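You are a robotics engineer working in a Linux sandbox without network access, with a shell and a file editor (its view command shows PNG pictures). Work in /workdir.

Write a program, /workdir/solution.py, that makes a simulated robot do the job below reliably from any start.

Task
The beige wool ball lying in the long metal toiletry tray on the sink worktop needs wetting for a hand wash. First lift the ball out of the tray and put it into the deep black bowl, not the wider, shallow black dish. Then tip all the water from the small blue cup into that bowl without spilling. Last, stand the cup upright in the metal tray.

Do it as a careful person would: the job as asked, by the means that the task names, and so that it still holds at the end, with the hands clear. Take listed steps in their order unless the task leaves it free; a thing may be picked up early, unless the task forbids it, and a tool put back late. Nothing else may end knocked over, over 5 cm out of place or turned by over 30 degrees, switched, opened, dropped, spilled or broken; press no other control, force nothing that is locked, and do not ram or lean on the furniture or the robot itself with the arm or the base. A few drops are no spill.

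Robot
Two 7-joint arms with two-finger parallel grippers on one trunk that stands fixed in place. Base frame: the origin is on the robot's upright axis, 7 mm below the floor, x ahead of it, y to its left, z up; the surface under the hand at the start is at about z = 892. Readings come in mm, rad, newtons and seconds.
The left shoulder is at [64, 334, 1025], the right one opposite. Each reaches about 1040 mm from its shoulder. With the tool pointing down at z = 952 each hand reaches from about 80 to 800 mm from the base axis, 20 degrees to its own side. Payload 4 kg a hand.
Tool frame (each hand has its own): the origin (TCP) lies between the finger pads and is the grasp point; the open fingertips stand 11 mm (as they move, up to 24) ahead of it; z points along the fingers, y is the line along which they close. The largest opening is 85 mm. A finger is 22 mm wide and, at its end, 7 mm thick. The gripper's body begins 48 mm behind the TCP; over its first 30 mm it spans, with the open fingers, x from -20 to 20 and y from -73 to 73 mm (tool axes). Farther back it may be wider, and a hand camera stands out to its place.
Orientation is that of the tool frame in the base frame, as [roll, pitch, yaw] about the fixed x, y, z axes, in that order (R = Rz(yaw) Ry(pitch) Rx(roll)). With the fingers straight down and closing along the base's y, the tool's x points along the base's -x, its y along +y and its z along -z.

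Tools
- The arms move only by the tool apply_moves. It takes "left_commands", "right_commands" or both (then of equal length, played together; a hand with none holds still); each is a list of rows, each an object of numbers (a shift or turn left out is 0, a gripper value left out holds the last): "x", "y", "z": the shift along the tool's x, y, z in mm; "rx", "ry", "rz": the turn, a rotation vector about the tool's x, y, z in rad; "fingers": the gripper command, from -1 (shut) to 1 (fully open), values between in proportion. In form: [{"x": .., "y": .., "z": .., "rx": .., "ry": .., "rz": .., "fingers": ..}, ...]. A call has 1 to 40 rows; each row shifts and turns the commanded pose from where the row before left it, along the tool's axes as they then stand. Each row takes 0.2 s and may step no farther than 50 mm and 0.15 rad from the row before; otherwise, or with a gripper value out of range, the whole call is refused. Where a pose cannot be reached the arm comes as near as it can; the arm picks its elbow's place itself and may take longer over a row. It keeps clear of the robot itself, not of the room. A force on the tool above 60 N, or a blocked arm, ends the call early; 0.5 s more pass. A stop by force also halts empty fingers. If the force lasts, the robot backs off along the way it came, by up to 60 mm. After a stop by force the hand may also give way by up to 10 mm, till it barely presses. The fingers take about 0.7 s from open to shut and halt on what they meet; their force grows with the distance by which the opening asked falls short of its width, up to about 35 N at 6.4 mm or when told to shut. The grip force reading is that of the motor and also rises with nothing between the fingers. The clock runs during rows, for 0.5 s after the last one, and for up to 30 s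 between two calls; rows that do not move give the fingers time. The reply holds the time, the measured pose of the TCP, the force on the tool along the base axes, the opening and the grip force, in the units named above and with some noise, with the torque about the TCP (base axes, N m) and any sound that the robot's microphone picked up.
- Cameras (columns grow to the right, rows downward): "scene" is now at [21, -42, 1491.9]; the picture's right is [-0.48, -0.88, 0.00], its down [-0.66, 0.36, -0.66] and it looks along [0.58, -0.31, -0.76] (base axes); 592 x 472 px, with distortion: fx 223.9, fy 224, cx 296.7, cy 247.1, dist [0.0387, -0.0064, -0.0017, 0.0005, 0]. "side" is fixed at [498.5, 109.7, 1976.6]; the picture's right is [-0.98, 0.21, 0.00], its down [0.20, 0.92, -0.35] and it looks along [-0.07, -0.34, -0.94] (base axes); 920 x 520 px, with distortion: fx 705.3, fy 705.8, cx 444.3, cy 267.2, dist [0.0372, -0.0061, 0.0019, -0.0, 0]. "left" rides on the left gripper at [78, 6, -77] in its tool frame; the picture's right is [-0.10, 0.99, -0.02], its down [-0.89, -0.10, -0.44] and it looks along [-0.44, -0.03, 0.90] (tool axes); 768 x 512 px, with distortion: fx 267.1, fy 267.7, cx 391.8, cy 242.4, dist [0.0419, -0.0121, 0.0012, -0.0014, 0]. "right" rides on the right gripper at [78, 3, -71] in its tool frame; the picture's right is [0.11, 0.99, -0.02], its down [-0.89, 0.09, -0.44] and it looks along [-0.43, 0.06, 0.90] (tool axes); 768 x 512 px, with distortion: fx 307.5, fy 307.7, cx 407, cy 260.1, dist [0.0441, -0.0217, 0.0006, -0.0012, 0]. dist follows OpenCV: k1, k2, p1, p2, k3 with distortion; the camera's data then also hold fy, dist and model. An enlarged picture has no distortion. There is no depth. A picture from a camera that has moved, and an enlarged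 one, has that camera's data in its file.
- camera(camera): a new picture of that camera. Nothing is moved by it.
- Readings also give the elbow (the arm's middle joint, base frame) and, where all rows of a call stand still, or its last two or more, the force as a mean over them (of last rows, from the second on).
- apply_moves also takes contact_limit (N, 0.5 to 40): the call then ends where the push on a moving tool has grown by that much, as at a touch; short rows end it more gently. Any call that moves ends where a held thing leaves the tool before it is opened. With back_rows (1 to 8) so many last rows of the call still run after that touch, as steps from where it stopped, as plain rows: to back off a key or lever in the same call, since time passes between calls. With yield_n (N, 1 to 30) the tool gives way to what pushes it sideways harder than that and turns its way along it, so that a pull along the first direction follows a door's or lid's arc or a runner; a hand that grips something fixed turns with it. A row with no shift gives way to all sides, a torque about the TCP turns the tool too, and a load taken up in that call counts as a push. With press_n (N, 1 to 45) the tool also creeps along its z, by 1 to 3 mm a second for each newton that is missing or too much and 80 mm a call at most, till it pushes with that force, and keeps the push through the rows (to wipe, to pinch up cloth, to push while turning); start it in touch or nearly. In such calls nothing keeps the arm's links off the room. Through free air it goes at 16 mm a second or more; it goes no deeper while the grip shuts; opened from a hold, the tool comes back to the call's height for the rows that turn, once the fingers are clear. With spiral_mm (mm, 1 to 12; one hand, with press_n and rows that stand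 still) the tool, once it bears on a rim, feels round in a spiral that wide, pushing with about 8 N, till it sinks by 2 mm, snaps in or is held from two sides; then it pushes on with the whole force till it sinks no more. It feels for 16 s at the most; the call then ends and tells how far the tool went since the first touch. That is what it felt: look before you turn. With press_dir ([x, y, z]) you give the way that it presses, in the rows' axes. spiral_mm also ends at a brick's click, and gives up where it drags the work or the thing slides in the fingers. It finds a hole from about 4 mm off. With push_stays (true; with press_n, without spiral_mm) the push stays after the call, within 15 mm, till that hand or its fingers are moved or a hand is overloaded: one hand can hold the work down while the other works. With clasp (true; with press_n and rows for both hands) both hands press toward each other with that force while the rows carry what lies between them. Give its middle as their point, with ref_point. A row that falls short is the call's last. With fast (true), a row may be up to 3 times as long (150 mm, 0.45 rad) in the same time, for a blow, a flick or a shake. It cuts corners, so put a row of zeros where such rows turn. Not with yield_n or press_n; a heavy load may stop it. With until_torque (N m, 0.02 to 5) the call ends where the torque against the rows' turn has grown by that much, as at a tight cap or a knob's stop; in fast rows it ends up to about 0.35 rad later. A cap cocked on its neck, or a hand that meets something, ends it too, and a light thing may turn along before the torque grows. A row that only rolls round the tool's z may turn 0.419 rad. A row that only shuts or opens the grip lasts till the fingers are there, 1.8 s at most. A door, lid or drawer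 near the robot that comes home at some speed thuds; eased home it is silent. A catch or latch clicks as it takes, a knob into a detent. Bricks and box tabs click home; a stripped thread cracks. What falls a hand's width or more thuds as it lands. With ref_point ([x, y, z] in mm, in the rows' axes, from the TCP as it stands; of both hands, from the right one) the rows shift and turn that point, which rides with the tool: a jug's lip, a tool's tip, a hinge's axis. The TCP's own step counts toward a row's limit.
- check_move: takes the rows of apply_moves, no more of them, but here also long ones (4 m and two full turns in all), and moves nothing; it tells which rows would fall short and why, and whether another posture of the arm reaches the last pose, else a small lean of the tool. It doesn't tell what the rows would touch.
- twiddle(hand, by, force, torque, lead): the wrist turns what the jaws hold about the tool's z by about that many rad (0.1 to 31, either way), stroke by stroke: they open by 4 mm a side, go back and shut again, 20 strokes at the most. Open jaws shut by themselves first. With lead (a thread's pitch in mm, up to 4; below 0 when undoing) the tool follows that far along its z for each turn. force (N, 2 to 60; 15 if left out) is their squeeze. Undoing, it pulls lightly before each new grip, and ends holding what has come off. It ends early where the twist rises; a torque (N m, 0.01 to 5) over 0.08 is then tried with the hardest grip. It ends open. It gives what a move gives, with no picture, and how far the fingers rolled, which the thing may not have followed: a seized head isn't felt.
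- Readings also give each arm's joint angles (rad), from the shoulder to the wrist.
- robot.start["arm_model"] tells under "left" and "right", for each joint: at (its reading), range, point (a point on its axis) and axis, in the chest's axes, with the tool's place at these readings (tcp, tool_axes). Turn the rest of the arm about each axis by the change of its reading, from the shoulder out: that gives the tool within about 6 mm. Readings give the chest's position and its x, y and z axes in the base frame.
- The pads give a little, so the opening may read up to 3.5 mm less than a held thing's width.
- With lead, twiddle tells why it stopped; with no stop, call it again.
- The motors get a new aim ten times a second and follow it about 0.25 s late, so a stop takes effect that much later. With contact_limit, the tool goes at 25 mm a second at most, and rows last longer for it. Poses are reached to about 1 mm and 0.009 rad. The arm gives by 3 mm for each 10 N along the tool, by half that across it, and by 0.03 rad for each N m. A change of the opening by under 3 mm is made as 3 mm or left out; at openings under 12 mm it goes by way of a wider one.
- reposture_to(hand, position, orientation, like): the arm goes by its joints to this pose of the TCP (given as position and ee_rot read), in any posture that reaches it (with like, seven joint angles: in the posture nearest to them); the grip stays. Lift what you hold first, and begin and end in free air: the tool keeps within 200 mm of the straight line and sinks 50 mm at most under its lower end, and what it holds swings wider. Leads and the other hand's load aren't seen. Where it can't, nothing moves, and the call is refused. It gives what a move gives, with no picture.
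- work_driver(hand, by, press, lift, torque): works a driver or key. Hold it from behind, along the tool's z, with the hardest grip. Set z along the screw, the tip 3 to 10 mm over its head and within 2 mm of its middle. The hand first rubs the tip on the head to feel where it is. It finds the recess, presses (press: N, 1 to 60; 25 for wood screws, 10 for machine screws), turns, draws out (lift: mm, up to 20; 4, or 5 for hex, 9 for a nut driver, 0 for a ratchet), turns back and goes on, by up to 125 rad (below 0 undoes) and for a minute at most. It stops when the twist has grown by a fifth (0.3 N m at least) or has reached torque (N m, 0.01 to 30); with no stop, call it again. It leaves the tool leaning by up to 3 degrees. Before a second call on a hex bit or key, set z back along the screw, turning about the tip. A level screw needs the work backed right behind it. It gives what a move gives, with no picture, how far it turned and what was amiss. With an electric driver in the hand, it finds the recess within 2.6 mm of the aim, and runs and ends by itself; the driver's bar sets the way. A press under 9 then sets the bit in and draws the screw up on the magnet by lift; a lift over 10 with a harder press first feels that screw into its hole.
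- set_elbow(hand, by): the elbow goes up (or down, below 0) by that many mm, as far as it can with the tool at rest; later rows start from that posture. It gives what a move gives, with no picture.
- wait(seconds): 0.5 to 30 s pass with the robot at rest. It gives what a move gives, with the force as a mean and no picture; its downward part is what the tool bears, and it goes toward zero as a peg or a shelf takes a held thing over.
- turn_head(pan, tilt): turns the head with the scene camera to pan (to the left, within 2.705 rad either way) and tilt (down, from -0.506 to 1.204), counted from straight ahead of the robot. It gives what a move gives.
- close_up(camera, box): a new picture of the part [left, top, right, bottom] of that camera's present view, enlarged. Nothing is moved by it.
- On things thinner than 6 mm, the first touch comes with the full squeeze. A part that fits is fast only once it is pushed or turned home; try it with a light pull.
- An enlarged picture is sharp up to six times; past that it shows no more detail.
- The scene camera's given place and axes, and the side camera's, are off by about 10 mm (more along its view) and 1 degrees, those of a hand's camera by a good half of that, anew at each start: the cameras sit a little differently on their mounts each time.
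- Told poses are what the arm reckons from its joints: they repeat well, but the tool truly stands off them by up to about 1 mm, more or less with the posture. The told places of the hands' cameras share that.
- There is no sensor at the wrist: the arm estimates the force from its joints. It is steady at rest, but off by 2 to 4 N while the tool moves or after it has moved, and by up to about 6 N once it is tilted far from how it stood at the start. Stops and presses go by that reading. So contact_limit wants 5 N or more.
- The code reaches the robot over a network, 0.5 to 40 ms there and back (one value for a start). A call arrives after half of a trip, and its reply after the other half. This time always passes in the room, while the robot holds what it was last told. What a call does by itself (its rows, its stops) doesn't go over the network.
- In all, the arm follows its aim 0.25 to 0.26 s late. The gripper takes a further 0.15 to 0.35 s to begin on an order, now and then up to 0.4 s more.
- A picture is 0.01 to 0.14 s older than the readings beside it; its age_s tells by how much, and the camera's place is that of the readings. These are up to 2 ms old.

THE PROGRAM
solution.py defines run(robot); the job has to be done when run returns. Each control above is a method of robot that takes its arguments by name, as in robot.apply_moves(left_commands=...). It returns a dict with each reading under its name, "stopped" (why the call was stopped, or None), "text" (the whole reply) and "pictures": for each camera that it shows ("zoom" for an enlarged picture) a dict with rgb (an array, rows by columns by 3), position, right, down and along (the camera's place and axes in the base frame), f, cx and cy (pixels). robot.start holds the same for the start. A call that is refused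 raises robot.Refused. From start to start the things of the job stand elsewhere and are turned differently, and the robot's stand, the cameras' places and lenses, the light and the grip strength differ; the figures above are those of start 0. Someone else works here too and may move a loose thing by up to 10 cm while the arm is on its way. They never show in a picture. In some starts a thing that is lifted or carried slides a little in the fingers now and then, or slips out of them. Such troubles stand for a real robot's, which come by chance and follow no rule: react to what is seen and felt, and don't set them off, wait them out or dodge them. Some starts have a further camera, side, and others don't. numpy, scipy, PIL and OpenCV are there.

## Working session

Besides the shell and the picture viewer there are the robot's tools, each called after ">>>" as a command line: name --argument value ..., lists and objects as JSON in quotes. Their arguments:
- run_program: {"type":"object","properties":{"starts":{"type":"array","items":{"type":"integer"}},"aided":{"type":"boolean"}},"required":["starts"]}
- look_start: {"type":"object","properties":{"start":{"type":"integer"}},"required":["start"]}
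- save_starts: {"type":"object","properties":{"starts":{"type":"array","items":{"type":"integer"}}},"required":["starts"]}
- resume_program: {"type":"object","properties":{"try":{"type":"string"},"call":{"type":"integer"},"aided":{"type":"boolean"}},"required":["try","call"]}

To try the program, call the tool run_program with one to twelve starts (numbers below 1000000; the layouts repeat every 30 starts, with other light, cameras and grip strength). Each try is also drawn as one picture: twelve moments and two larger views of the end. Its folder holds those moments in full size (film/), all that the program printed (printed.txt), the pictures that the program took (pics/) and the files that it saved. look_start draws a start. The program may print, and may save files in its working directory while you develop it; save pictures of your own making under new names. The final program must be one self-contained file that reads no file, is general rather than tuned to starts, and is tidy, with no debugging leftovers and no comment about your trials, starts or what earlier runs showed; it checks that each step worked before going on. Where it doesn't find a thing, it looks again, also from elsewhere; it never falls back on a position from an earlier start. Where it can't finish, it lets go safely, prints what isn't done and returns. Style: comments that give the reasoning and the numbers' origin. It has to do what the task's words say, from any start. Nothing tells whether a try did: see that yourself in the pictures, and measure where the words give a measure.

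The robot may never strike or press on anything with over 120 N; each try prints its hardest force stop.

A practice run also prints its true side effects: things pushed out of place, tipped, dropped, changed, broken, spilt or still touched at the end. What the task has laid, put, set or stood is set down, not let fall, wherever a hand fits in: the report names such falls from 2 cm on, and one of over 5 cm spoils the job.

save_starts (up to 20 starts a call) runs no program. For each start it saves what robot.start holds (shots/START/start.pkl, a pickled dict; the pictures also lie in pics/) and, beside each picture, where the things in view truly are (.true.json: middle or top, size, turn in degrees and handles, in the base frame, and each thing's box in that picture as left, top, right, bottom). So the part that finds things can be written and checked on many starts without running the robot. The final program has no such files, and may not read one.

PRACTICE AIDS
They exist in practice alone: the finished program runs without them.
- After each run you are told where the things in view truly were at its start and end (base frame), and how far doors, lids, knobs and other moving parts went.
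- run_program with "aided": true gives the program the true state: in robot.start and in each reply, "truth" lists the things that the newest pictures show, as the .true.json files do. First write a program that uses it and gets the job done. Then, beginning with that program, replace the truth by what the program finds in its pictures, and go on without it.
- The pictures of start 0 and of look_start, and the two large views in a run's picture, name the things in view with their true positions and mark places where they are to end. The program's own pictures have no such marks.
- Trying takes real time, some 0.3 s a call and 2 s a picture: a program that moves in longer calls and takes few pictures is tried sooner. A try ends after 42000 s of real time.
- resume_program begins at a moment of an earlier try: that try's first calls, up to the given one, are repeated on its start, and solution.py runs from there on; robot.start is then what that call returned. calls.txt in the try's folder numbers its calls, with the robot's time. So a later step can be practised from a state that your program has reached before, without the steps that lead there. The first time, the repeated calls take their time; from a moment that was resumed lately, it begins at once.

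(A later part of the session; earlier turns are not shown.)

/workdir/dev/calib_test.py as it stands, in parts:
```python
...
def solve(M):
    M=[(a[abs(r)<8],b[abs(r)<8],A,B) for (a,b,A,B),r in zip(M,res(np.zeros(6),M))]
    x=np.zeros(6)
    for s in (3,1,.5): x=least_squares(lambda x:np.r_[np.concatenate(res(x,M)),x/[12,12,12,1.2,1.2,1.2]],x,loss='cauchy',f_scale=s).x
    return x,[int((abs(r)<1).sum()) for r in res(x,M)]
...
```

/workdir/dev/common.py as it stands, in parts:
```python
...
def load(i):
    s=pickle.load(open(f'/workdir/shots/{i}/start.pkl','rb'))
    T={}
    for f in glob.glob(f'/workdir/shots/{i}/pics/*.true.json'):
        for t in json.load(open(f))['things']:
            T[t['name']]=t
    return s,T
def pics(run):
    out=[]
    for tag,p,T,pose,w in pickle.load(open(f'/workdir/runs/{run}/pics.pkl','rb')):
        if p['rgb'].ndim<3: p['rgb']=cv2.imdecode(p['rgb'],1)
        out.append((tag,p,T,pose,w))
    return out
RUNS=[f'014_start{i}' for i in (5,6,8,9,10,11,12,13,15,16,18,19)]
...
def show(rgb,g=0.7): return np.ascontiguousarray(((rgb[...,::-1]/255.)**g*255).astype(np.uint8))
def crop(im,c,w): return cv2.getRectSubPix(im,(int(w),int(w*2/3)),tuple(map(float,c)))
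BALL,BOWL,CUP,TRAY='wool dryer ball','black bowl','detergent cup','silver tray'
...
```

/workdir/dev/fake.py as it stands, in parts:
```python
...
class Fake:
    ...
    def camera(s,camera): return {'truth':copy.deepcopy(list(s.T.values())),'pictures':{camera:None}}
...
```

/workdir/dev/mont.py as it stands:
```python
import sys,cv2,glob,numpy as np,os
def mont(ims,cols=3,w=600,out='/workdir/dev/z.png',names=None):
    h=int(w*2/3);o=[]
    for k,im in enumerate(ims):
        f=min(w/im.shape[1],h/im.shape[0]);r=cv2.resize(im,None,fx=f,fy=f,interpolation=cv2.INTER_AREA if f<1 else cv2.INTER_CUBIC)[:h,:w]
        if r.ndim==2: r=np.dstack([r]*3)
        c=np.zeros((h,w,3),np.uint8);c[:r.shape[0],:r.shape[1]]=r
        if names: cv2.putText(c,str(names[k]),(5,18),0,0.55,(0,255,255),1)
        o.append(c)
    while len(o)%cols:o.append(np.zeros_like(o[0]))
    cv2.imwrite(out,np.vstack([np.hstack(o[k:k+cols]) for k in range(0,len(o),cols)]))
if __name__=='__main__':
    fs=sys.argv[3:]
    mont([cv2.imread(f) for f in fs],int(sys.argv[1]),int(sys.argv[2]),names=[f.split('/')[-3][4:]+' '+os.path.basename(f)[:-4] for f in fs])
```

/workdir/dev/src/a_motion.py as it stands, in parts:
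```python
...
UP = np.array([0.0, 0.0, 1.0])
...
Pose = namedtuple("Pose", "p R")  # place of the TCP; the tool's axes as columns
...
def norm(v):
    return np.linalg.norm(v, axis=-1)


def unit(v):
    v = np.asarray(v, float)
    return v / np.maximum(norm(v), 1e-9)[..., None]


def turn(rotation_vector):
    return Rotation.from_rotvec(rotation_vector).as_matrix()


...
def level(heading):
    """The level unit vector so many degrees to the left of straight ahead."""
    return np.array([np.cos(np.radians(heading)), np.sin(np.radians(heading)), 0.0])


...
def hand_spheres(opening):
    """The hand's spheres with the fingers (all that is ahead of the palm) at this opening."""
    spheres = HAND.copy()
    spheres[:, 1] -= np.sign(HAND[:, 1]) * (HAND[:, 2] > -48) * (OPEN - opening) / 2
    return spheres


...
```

View /workdir/dev/z.png

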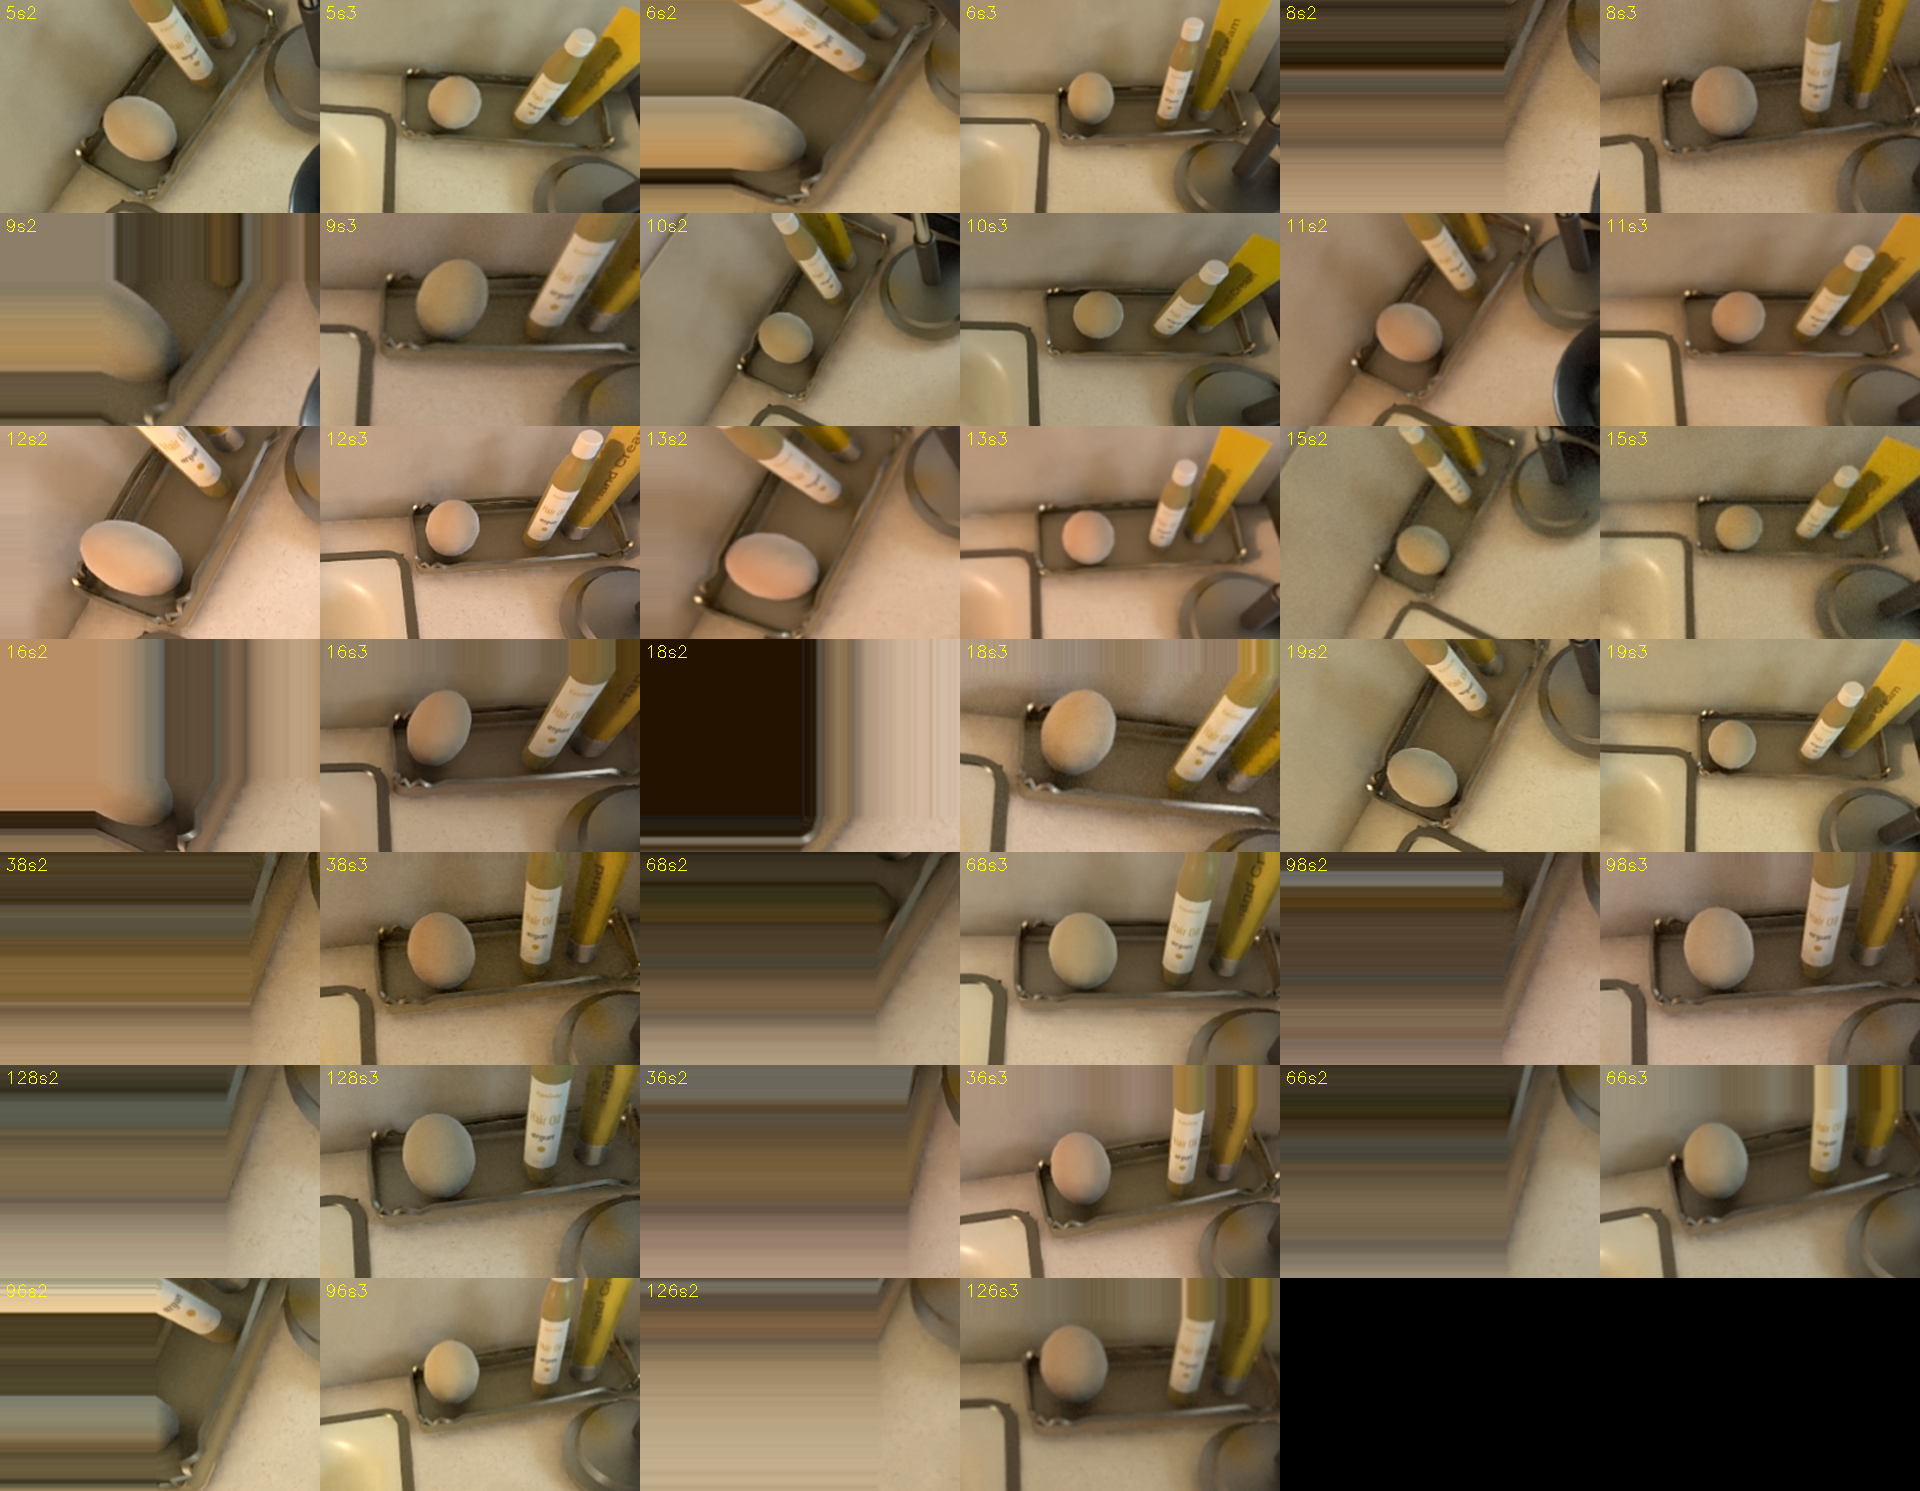

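```bash
cd /workdir/dev && cat > src/b_sight.py <<'E'


# ---------------------------------------------------------------- seeing

class View:
    """A picture of the hand's camera, as maps in which each thing stands out from its ground.

    The maps are made of logarithms, so their steps don't depend on exposure or colour cast.
    """

    def __init__(self, picture, tool, blind, mount):
        self.tool, self.mount = tool, mount
        self.told = Pose(np.array(picture["position"]),
                         np.column_stack([picture[axis] for axis in ("right", "down", "along")]))
        self.focal = np.array([picture["f"], picture.get("fy", picture["f"])])
        self.middle = np.array([picture["cx"], picture["cy"]])
        self.lens = np.array(picture.get("dist", np.zeros(5)))
        # The 12 added keeps the grain of black things small.
        logs = np.log(cv2.GaussianBlur(picture["rgb"].astype(np.float32), (0, 0), 1.0) + 12)
        self.whole = logs.mean(2)
        for *centre, radius in blind:  # spheres in the tool frame: the fingers and their load
            edge = self.project(horizon(tool.p + tool.R @ centre, radius, self.eye.p, 24))
            cv2.fillConvexPoly(logs, np.int32(edge[np.isfinite(edge[:, 0])]), (np.nan,) * 3)
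        light = logs.mean(2)
        self.maps = {"light": light, "dark": -light, "blue": logs[..., 2] - logs[..., 0]}

    @property
    def eye(self):
        """Where the camera truly is: the told place, shifted and turned by its mount's error."""
        return Pose(self.told.p + self.told.R @ self.mount[:3], self.told.R @ turn(self.mount[3:]))

    def project(self, points):
        """Pixels of points; NaN for those that are beside or behind the camera."""
        eye = self.eye
        x, y, z = np.moveaxis((points - eye.p) @ eye.R, -1, 0)
        z = np.where(z > 0.45 * np.hypot(x, y), z, np.nan)
        x, y = x / z, y / z
        k1, k2, p1, p2, k3 = self.lens
        r = x * x + y * y
        stretch = 1 + r * (k1 + r * (k2 + r * k3)) + 2 * (p1 * y + p2 * x)
        return np.stack([x * stretch + p2 * r, y * stretch + p1 * r], -1) * self.focal + self.middle


def horizon(centre, radius, eye, count):
    """The outline of spheres as seen from the eye, anticlockwise."""
    radius = np.asarray(radius)[..., None]
    toward, share = unit(eye - centre), np.minimum(radius / norm(eye - centre)[..., None], 1)
    across = unit(np.cross(toward, (1, 0, 0)))
    axes = np.stack([across, np.cross(toward, across)], -2) * (radius * np.sqrt(1 - share ** 2))[..., None]
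    return (centre + radius * share * toward)[..., None, :] + circle(count)[:, :2] @ axes


def circle(count):
    return np.array([level(heading) for heading in np.arange(count) * 360 / count])


def read(image, pixels):
    return map_coordinates(image, np.nan_to_num([pixels[..., 1], pixels[..., 0]], nan=-9), order=1, cval=np.nan)


def outward(pixels):
    """The normals of an outline that runs anticlockwise in the picture."""
    return unit(np.gradient(pixels, axis=-2))[..., ::-1] * (-1, 1)


def contrast(image, pixels, reach, full):
    """Along outlines: by how much the map is higher inside than outside, as a share of `full`."""
    step = reach * outward(pixels)
    return np.clip((read(image, pixels - step) - read(image, pixels + step)) / full, -1, 1)


def fit(outlines, start, slack, reaches=(8, 5, 3, 2)):
    """Changes numbers till the outlines that they give lie on edges of the pictures.

    outlines(numbers) lists (map, pixels, full contrast); slack is how far each number may be
    off. Each round seeks the steepest fall of the map across the outline, within a reach in
    pixels; faint edges and those that disagree with the rest count little.
    """
    def traced(change):
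        return np.vstack([pixels for _, pixels, _ in outlines(start + slack * change)])

    change, units = np.zeros(len(start)), np.eye(len(start))
    for reach in reaches:
        ticks = np.linspace(-reach, reach, 21)
        gaps, trust, normals = [], [], []
        for image, pixels, full in outlines(start + slack * change):
            normals.append(outward(pixels))
            probes = pixels + ticks[:, None, None] * normals[-1]
            fall = read(image, probes - 1.5 * normals[-1]) - read(image, probes + 1.5 * normals[-1])
            fall = np.where(np.isnan(fall).any(0), 0, fall)
            gaps.append(ticks[fall.argmax(0)])
            trust.append(np.clip(2 * fall.max(0) / full, 0, 1) ** 2)
        gaps, trust, normals = map(np.concatenate, (gaps, trust, normals))
        here = traced(change)
        J = np.nan_to_num([((traced(change + 0.01 * u) - here) * normals).sum(1) / 0.01 for u in units])
        step = np.zeros(len(start))
        for spread in np.linspace(1, 0.25, 8) * reach:
            weighed = J * trust / (1 + ((gaps - step @ J) / spread) ** 2)
            step = np.linalg.solve(weighed @ J.T + units, weighed @ gaps - change)
        change += step
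    return start + slack * change


def grid(*axes):
    return np.stack(np.meshgrid(*axes, indexing="ij"), -1).reshape(-1, len(axes))


def around(middle, reach, step):
    return middle + step * np.arange(-(reach // step), reach // step + 1)
E
cat > finger_test.py <<'E'
from common import *
from mont import mont
exec(open('src/a_motion.py').read()+open('src/b_sight.py').read())
np.set_printoptions(precision=2,suppress=True,linewidth=200)
REF=pickle.load(open('ref.pkl','rb'))
def tips(w):
    c=np.array([(-11,w/2,-20),(-11,w/2,11),(11,w/2,11),(11,w/2+7,11),(11,w/2+7,0)])
    line=np.vstack([np.linspace(a,b,int(norm(b-a)/1.5),endpoint=False) for a,b in zip(c,c[1:])])
    return np.array([line*(1,-1,1),line[::-1]])
def calib(V,mount,w):
    im=-np.mean([v.whole for v in V],0);v=V[0];P=tips(w)@v.tool.R.T+v.tool.p
    G=grid(around(0,12,1.5),around(0,12,1.5),around(0,27,3))
    sc=np.nan_to_num(contrast(im,v.project(P-(G@v.told.R.T)[:,None,None]),3,.5)).mean((1,2))
    def outl(x):
        mount[:]=x;return [(im,px,.5) for px in v.project(P)]
    mount[:]=fit(outl,np.r_[G[sc.argmax()],0,0,0],np.array([4,4,8,.008,.008,.008]),(4,3,2,2))
    return im,P,sc.max()
if __name__=='__main__':
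  ims=[]
  for run in RUNS:
    mount=np.zeros(6)
    D=[d for d in pics(run) if d[0] in ('s0','s1','s2','s3')]
    V=[View(p,Pose(*pose),[],mount) for t,p,T,pose,w in D]
    im,P,sc=calib(V,mount,D[0][4])
    m=mount*[1,1,1,57.3,57.3,57.3]
    print(run,D[0][4],round(sc,2),m,m-REF[run])
    o=cv2.resize(np.dstack([np.uint8(np.clip((-im-3)*100,0,255))]*3),None,fx=3,fy=3)
    px=V[0].project(P).reshape(-1,2)
    for q in px: cv2.circle(o,tuple(np.int32(q*3+1.5).tolist()),1,(0,0,255),-1)
    ims.append(crop(o,px.mean(0)*3,1100))
  mont(ims[:12],3,640)
E
python3 finger_test.py
```

```text
014_start5 85.1 0.6 [-1.07 -0.3  -4.92 -0.05  0.06  0.  ] [-0.92  1.71  0.53  0.16  0.12  0.1 ]
014_start6 85.3 0.74 [ 0.45 -2.88  3.38 -0.05  0.06  0.09] [ 0.82 -0.59  0.2  -0.17 -0.03 -0.01]
014_start8 85.2 0.52 [-2.98 -5.32  8.22 -0.1   0.35  0.46] [-0.47 -2.29 -0.07 -0.17  0.09 -0.4 ]
014_start9 85.2 0.64 [-0.46  2.89  2.95 -0.21  0.   -0.07] [ 0.13  0.94  0.85  0.5  -0.1   0.05]
014_start10 85.2 0.93 [ 0.3   2.8  -4.1   0.07 -0.03  0.12] [-0.48  2.57  0.86  0.06  0.34 -0.02]
014_start11 85.1 0.55 [ 6.9  -9.58 -3.08 -0.1  -0.1  -0.46] [  7.89 -10.9  -15.81  -0.72  -0.59  -0.07]
014_start12 85.2 0.79 [-2.36  1.6   0.58 -0.05 -0.22 -0.52] [-2.1   1.81  1.88  0.27  0.17 -0.02]
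014_start13 85.0 0.58 [ 3.86 -3.06 -2.58  0.12 -0.26 -0.71] [ 1.9  -3.82  2.74 -0.67 -0.78 -0.87]
014_start15 85.1 0.6 [-0.87 -4.34  0.16 -0.1  -0.   -0.27] [-0.41 -2.05 -3.36  0.56  0.24 -0.67]
014_start16 85.1 0.72 [ 5.56  1.28 -3.78 -0.03 -0.02  0.16] [-1.2   2.03  0.29  0.62  0.34 -0.01]
014_start18 85.3 0.77 [-2.64 -0.98 -7.91 -0.12  0.1  -0.08] [-0.91  1.47  0.88  0.08 -0.02  0.09]
014_start19 85.0 0.68 [-4.66  1.36 -0.55 -0.06  0.1   0.42] [-0.89  1.99  0.13 -0.08  0.19  0.18]
020_start38 85.1 0.5 [-1.33  1.01  5.26 -0.03  0.3   0.67] [-0.73  1.38  4.29  0.03  0.11 -0.18]
020_start68 85.1 0.51 [ 2.31 -0.33  0.92 -0.04 -0.22 -0.96] [ 3.95 -0.28 -0.02 -0.12 -0.63 -0.64]
020_start98 85.1 0.53 [  6.3    3.49 -11.2   -0.23   0.11   0.09] [ 5.38  2.91 -6.1   0.71 -0.17  0.58]
020_start128 85.1 0.56 [-0.38  2.4  11.63 -0.31  0.    0.08] [ 1.79 -0.18  2.74 -0.09 -0.67  0.39]
020_start36 85.2 0.74 [-1.73 -7.15  1.87 -0.05  0.04  0.1 ] [ 3.33 -2.38 -1.3  -0.28 -0.41  0.21]
020_start66 85.1 0.55 [ 0.3   2.4   7.27 -0.04  0.04  0.2 ] [-0.66  0.54  1.81 -0.01  0.21 -0.07]
020_start96 85.1 0.7 [-7.09 -0.93 11.91 -0.18 -0.19 -0.11] [-1.96  0.17  1.16  0.16  0.37 -0.32]
020_start126 85.0 0.55 [ 1.42 -1.34  0.67 -0.15  0.18 -0.49] [ 2.92 -2.28 -6.03  0.28 -0.65 -0.52]
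020_start156 85.3 0.64 [-2.29 -1.82 18.13 -0.02 -0.24 -0.06] [-1.69  0.61  0.64  0.18  0.43 -0.27]
```

View /workdir/dev/z.png

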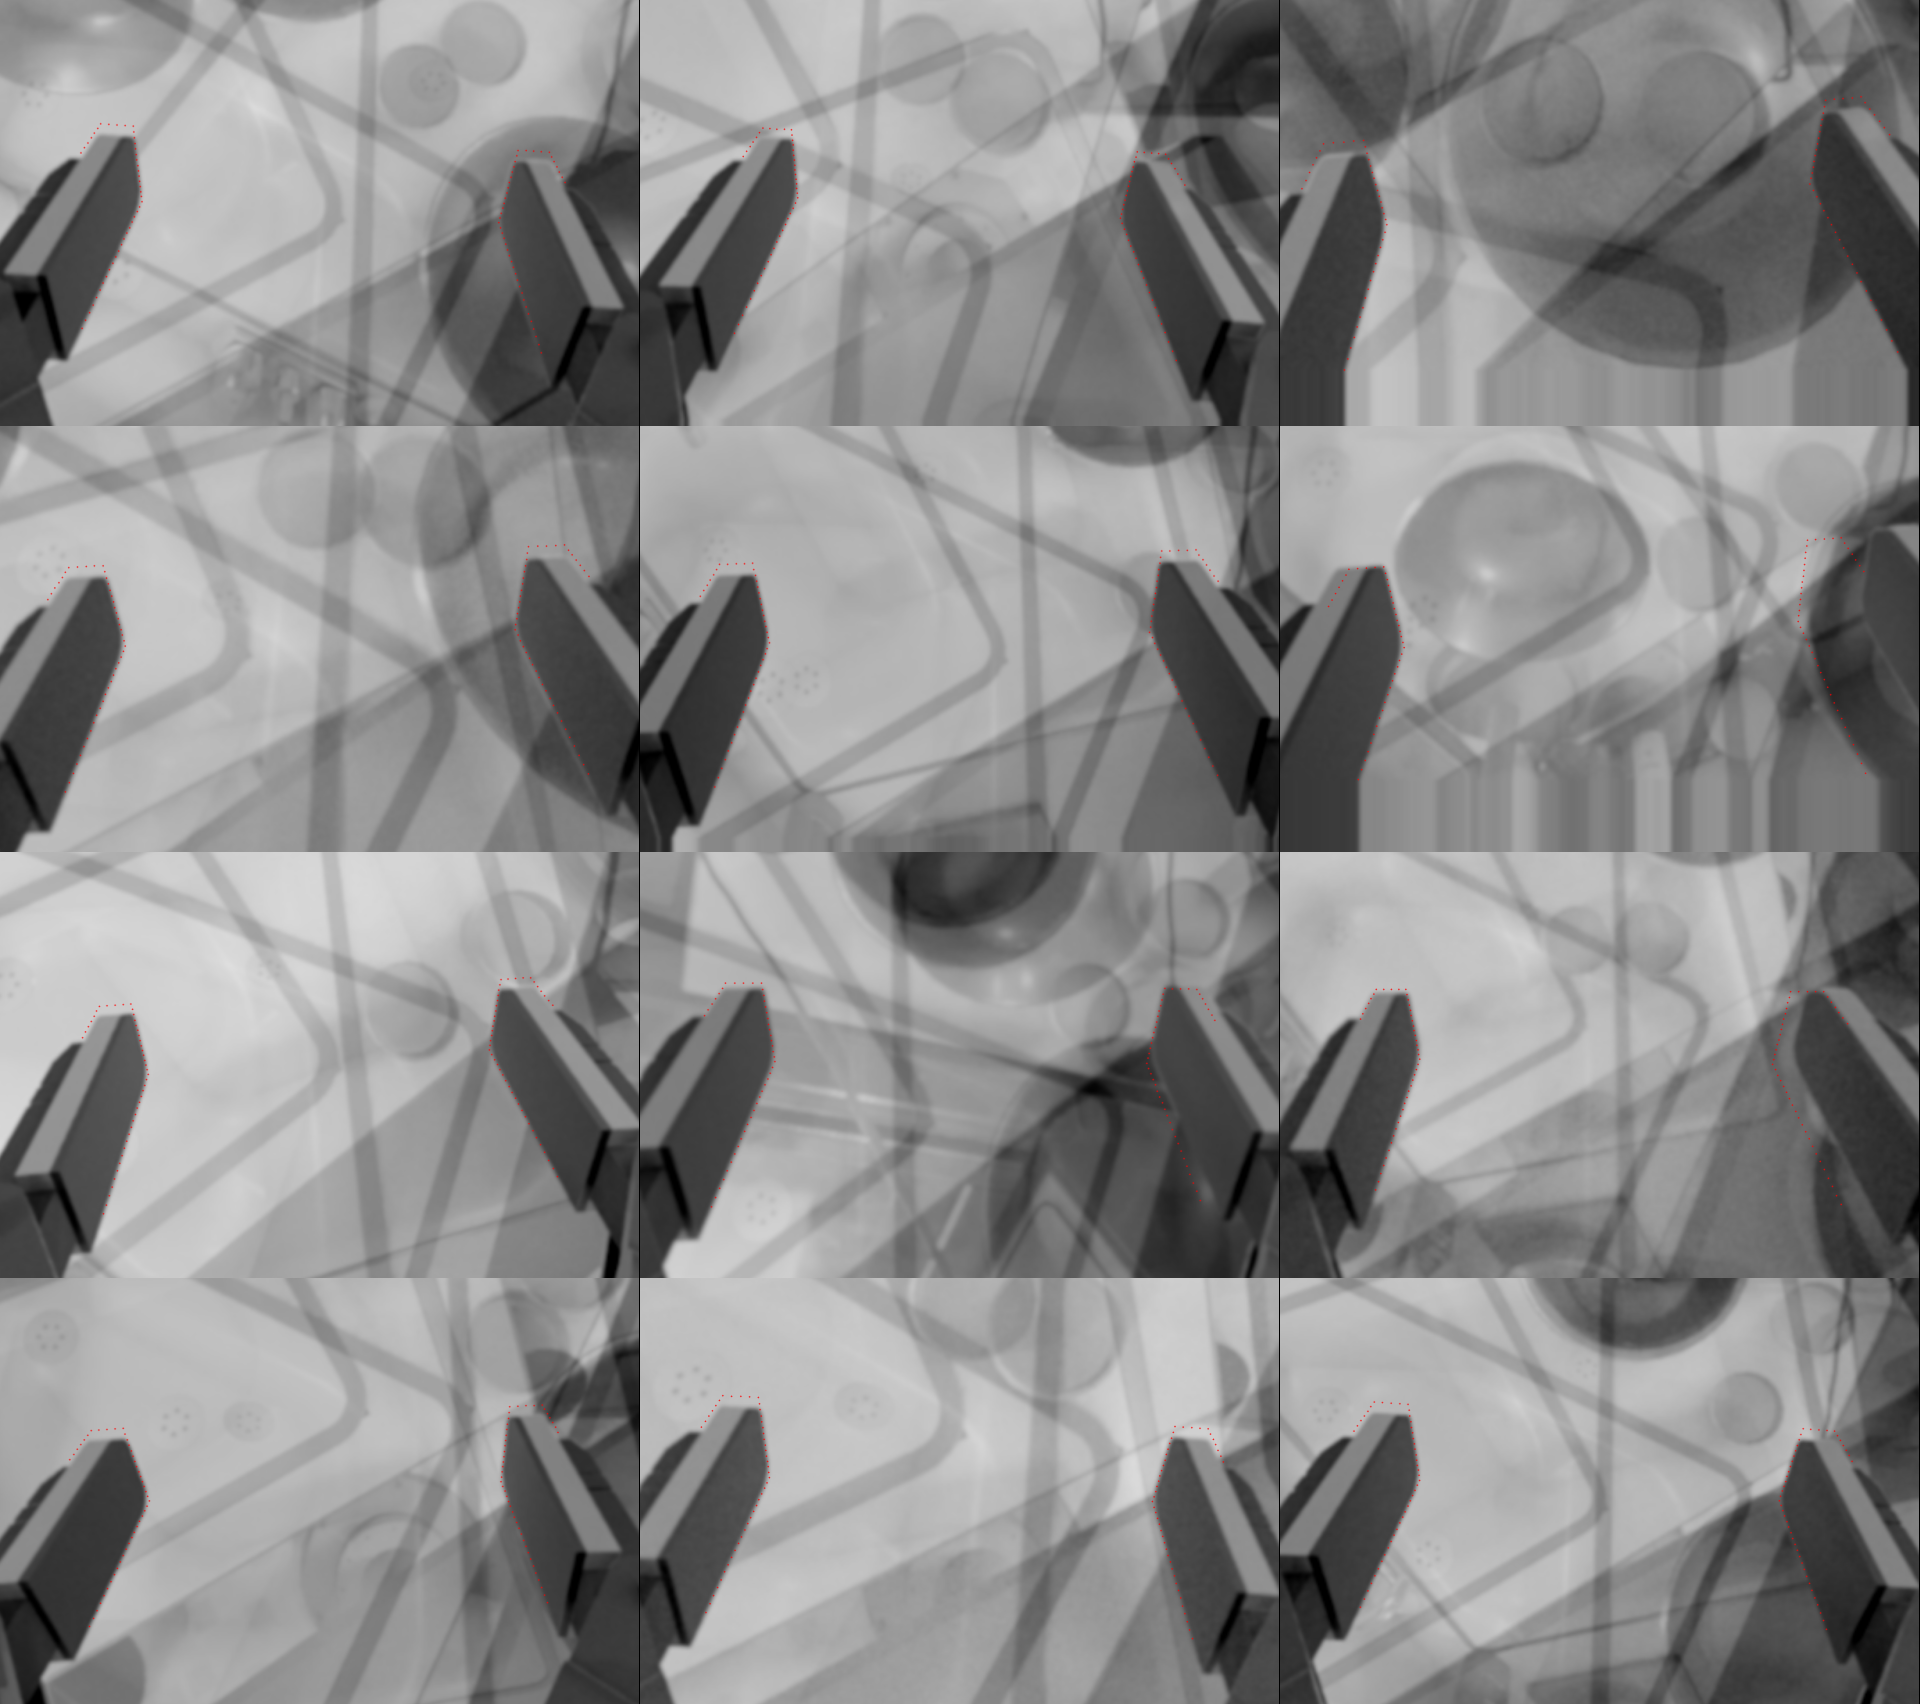

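```bash
cd /workdir/dev && cat > src/c_things.py <<'E'


class Thing:
    """A thing of the job. Its numbers are x, y, the height of its foot, its size, and its shape's."""

    def __init__(self, numbers):
        self.numbers = np.array(numbers, float)

    foot = property(lambda self: self.numbers[:3])
    size = property(lambda self: self.numbers[3])

    @classmethod
    def trace(cls, numbers, view, count=64):
        return view.maps[cls.MAP], view.project(cls.outline(numbers, view.eye.p, count)), cls.FULL


class Vessel(Thing):
    """A round vessel; its size is the rim's radius, and two more numbers make it a little oval."""

    rim = property(lambda self: self.foot + self.HEIGHT * self.size * UP)

    @classmethod
    def outline(cls, numbers, eye, count):
        foot, size, oval = np.split(numbers[..., None, :], [3, 4], -1)
        out = circle(count)
        x, y, _ = out.T
        spokes = size * out * (1 + oval[..., 0] * (x * x - y * y) + oval[..., 1] * 2 * x * y)[..., None]
        rim, base = foot + spokes + cls.HEIGHT * size * UP, foot + cls.BASE * spokes
        # Where the wall faces the eye, the outline runs along the base.
        facing = ((eye - rim) * (cls.HEIGHT * out - (1 - cls.BASE) * UP)).sum(-1) > 0
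        return np.where(facing[..., None] & cls.WALL, base, rim)


class Cup(Vessel):
    MAP, FULL = "blue", 0.5
    HEIGHT, BASE, WALL = 0.89, 0.95, True


class Bowl(Vessel):
    MAP, FULL = "dark", 0.6
    HEIGHT, BASE, WALL = 0.92, 0.5, False


class Ball(Thing):
    MAP, FULL = "light", 0.25

    @classmethod
    def outline(cls, numbers, eye, count):
        return horizon(numbers[..., :3] + numbers[..., 3:4] * UP, numbers[..., 3], eye, count)


class Tray(Thing):
    MAP, FULL = "dark", 0.3

    @classmethod
    def outline(cls, numbers, eye, count):
        foot, size, angle = np.split(numbers[..., None, :], [3, 4], -1)
        corners = np.array([(1, 1), (-1, 1), (-1, -1), (1, -1), (1, 1)]) * (0.5, 0.193)
        a, b = (np.interp((np.arange(count) + 0.5) * 4 / count, range(5), c)[:, None] for c in corners.T)
        c, s = np.cos(angle), np.sin(angle)
        return foot + size * np.concatenate([a * c - b * s, a * s + b * c, 0 * a * c + 0.04], -1)
E
cat > t.py <<'E'
from common import *
from mont import mont
import time,sys
exec(''.join(open(f'/workdir/dev/src/{n}.py').read() for n in ('a_motion','b_sight','c_things')))
np.set_printoptions(precision=2,suppress=True,linewidth=220)
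def true(T,n):
    t=T[n];c=t['centre'];s=t['size'];z=t['foot_top_z'][0]
    if n==BALL: return np.array([c[0],c[1],c[2]-s[0]/2,s[0]/2])
    if n==TRAY: return np.array([c[0],c[1],z,s[1],np.radians(t['yaw']%180+90)%np.pi])
    r=np.mean(s[:2])/2
    return np.array([c[0],c[1],c[2]-s[2]/2,r,0,0])
def blind(w,held=None):
    h=hand_spheres(w);h=h[(h[:,2]>-90)]+[0,0,0,5]
    return list(h)+([held] if held is not None else [])
def draw(p,pxs,w=None,k=2):
    o=cv2.resize(show(p['rgb']),None,fx=k,fy=k,interpolation=cv2.INTER_CUBIC)
    for px,col in zip(pxs,[(0,0,255),(0,255,0),(255,255,0),(255,0,255),(0,255,255),(255,0,0)]*3):
        for q in px.reshape(-1,2):
            if np.isfinite(q).all(): cv2.circle(o,tuple(np.int32(q*k+k/2).tolist()),1 if w else 2,col,-1)
    return crop(o,np.nanmean(pxs[0].reshape(-1,2),0)*k,w*k) if w else o
E
cat > ref_test.py <<'E'
from t import *
REF=pickle.load(open('ref.pkl','rb'));R2={}
ims=[]
for run in RUNS:
    mount=REF[run]*[1,1,1,1/57.3,1/57.3,1/57.3]
    D={d[0]:d for d in pics(run)}
    V={t:View(D[t][1],Pose(*D[t][3]),blind(85),mount) for t in ('s0','s1','s2','s3','ball1','ball2','ball_at','ball_done','cup1','cup2','cup_at')}
    T=D['s3'][2]
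    x0=np.r_[mount,true(T,CUP),true(T,BOWL),true(T,BALL),0.95]
    def outl(x):
        mount[:]=x[:6];Cup.BASE=x[22]
        return [Cup.trace(x[6:12],V[t]) for t in ('s0','s1','s2','cup1','cup2','cup_at')]+[Bowl.trace(x[12:18],V[t]) for t in ('s0','s1','s2','s3','ball_done','cup1')]+[Ball.trace(x[18:22],V[t]) for t in ('s3','ball1','ball2','ball_at')]
    x=fit(outl,x0,np.array([4,4,8,.008,.008,.008]+[3,3,3,2,.03,.03]*2+[3,3,3,2,.1]),(5,3,2,2))
    outl(x);R2[run]=x
    d=x-x0;d[3:6]*=57.3
    print(run[9:],d[:6].round(1),'cup',d[6:10].round(1),round(norm(d[10:12]),3),'bowl',d[12:16].round(1),round(norm(d[16:18]),3),'ball',d[18:22].round(1),x[22].round(2))
    if len(ims)<24:
        for t,c,s,w in (('s0',Cup,6,160),('cup_at',Cup,6,360),('s1',Bowl,12,300),('cup1',Bowl,12,450),('ball_done',Bowl,12,550),('ball2',Ball,18,250)): ims.append(draw(D[t][1],[c.trace(x[s:s+6],V[t])[1]],w,3 if w<300 else 2))
pickle.dump(R2,open('ref2.pkl','wb'))
mont(ims,4,480)
E
python3 ref_test.py
```

```text
5 [ 0.4  1.7 -1.7  0.1  0.   0.2] cup [-1.5  0.7  0.8 -0.1] 0.0 bowl [-1.6  0.1  0.6  0.5] 0.002 ball [-1.7 -0.7 -0.5 -0.1] 0.9
6 [ 1.8 -0.5  0.7 -0.1 -0.1  0.1] cup [-0.7 -1.2  0.  -0.3] 0.003 bowl [-0.5  1.2  2.  -0.8] 0.003 ball [ 0.9 -1.9 -2.1  0.1] 0.91
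8 [ 0.4 -2.   2.3 -0.3 -0.  -0. ] cup [ 0.8  0.1 -1.4 -0.1] 0.009 bowl [ 0.7 -0.1 -4.   1.3] 0.003 ball [ 1.1 -2.  -0.3 -0.1] 0.91
9 [ 0.7 -0.8  1.8 -0.1 -0.2  0.1] cup [-0.4 -1.   0.1 -0.3] 0.007 bowl [-1.   0.4  2.3 -0.9] 0.003 ball [-0.2 -0.6 -1.9 -0. ] 0.96
10 [ 0.7  2.8  1.5  0.2  0.  -0.2] cup [-0.8  0.5  0.7  0.1] 0.007 bowl [-0.4  1.1  2.6 -0.8] 0.006 ball [-0.4 -0.4 -2.2 -0.1] 0.94
11 [ 0.5 -1.  -2.4 -0.1 -0.   0.1] cup [ 1.   1.1  2.5 -0. ] 0.01 bowl [-0.2  0.8  4.4 -0.4] 0.001 ball [ 0.  -0.9  0.1  0.2] 0.92
12 [-3.7  2.1  3.6  0.3  0.3 -0. ] cup [ 1.7  0.2 -3.4  0.3] 0.003 bowl [-1.3  2.9  2.6 -2.2] 0.007 ball [ 0.3  1.  -3.4 -0.1] 0.89
13 [-0.5  0.3  2.3  0.1  0.1  0. ] cup [ 1.1  1.9  3.4 -1.1] 0.0 bowl [-1.1  0.1  2.7 -0.9] 0.012 ball [-0.   0.7 -1.6  0.1] 0.96
15 [-1.3  1.3  2.6  0.1  0.2  0.2] cup [ 0.1  0.7 -2.6  0.3] 0.015 bowl [-1.7  1.3  1.2 -1.3] 0.013 ball [-1.1  1.5 -2.4 -0. ] 0.97
16 [-0.2  1.2 -1.3  0.2  0.1  0.1] cup [-0.7 -0.3 -0.9  0.5] 0.003 bowl [ 0.2 -0.8 -2.5  2.1] 0.001 ball [ 0.5 -0.6  2.8 -0.4] 0.92
18 [-1.2  1.2 -0.6  0.3  0.3 -0.1] cup [-1.2 -1.1 -0.5  0.5] 0.014 bowl [-0.5  2.   6.3 -1.3] 0.002 ball [ 0.3 -0.2  1.9 -0.4] 0.94
19 [-0.3  1.6 -0.5  0.1  0.2  0.1] cup [-0.3  1.   0.5 -0. ] 0.005 bowl [-0.7  0.6  0.2  0.6] 0.001 ball [-0.8 -0.7 -2.8  0.3] 0.87
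38 [-0.3  1.9  4.6  0.2 -0.  -0. ] cup [-0.  -0.4 -1.5  0. ] 0.005 bowl [ 0.6 -0.7 -2.9  1. ] 0.001 ball [ 0.4 -0.6 -1.5 -0.3] 0.91
68 [ 3.9  2.1  0.7  0.3 -0.4  0.2] cup [-0.3 -0.2 -0.9 -0. ] 0.007 bowl [ 0.2 -0.8  0.3 -0.3] 0.003 ball [ 0.5 -0.7 -1.5 -0.3] 0.93
98 [ 5.5  1.  -5.5 -0.1 -0.4  0.3] cup [ 0.3 -0.3 -1.1  0. ] 0.006 bowl [-0.  -0.  -3.2  1.2] 0.002 ball [ 0.5 -0.1 -3.  -0.2] 0.93
128 [ 0.8 -0.7  2.5 -0.1 -0.1  0.1] cup [-0.4  0.6 -0.8  0.2] 0.005 bowl [-0.2  0.8 -3.8  1.7] 0.001 ball [ 0.3  1.1 -0.8 -0.2] 0.91
36 [ 4.2 -2.1 -1.7 -0.3 -0.3  0.3] cup [-1.5 -0.2 -0.4  0.1] 0.006 bowl [-3.5  1.2  3.3 -2.1] 0.009 ball [-0.6 -1.  -1.1 -0. ] 0.89
66 [ 0.9  0.7  1.7  0.  -0.2  0.2] cup [-1.3  0.9 -1.8  0.3] 0.008 bowl [-3.1  2.3  3.9 -2.6] 0.009 ball [-1.6  2.3 -1.6 -0.1] 0.91
96 [-0.1 -0.5 -0.1 -0.1  0.1 -0.1] cup [-1.9 -0.7  0.3  0.1] 0.005 bowl [-1.6  2.6  3.6 -0.9] 0.005 ball [-0.8 -1.4 -1.6  0.2] 0.91
126 [ 0.5  0.4  1.  -0.  -0.1 -0.1] cup [-0.5 -1.7 -1.3 -0.2] 0.007 bowl [-1.2  2.3  3.2 -1.8] 0.002 ball [ 0.1 -1.1 -2.6 -0.3] 0.92
156 [ 0.1  0.8  2.1  0.1 -0.1  0.1] cup [-1.  -0.8 -0.3 -0.1] 0.004 bowl [-3.5  3.1  3.5 -2.5] 0.01 ball [-0.2 -0.6 -1.2 -0.3] 0.93
```

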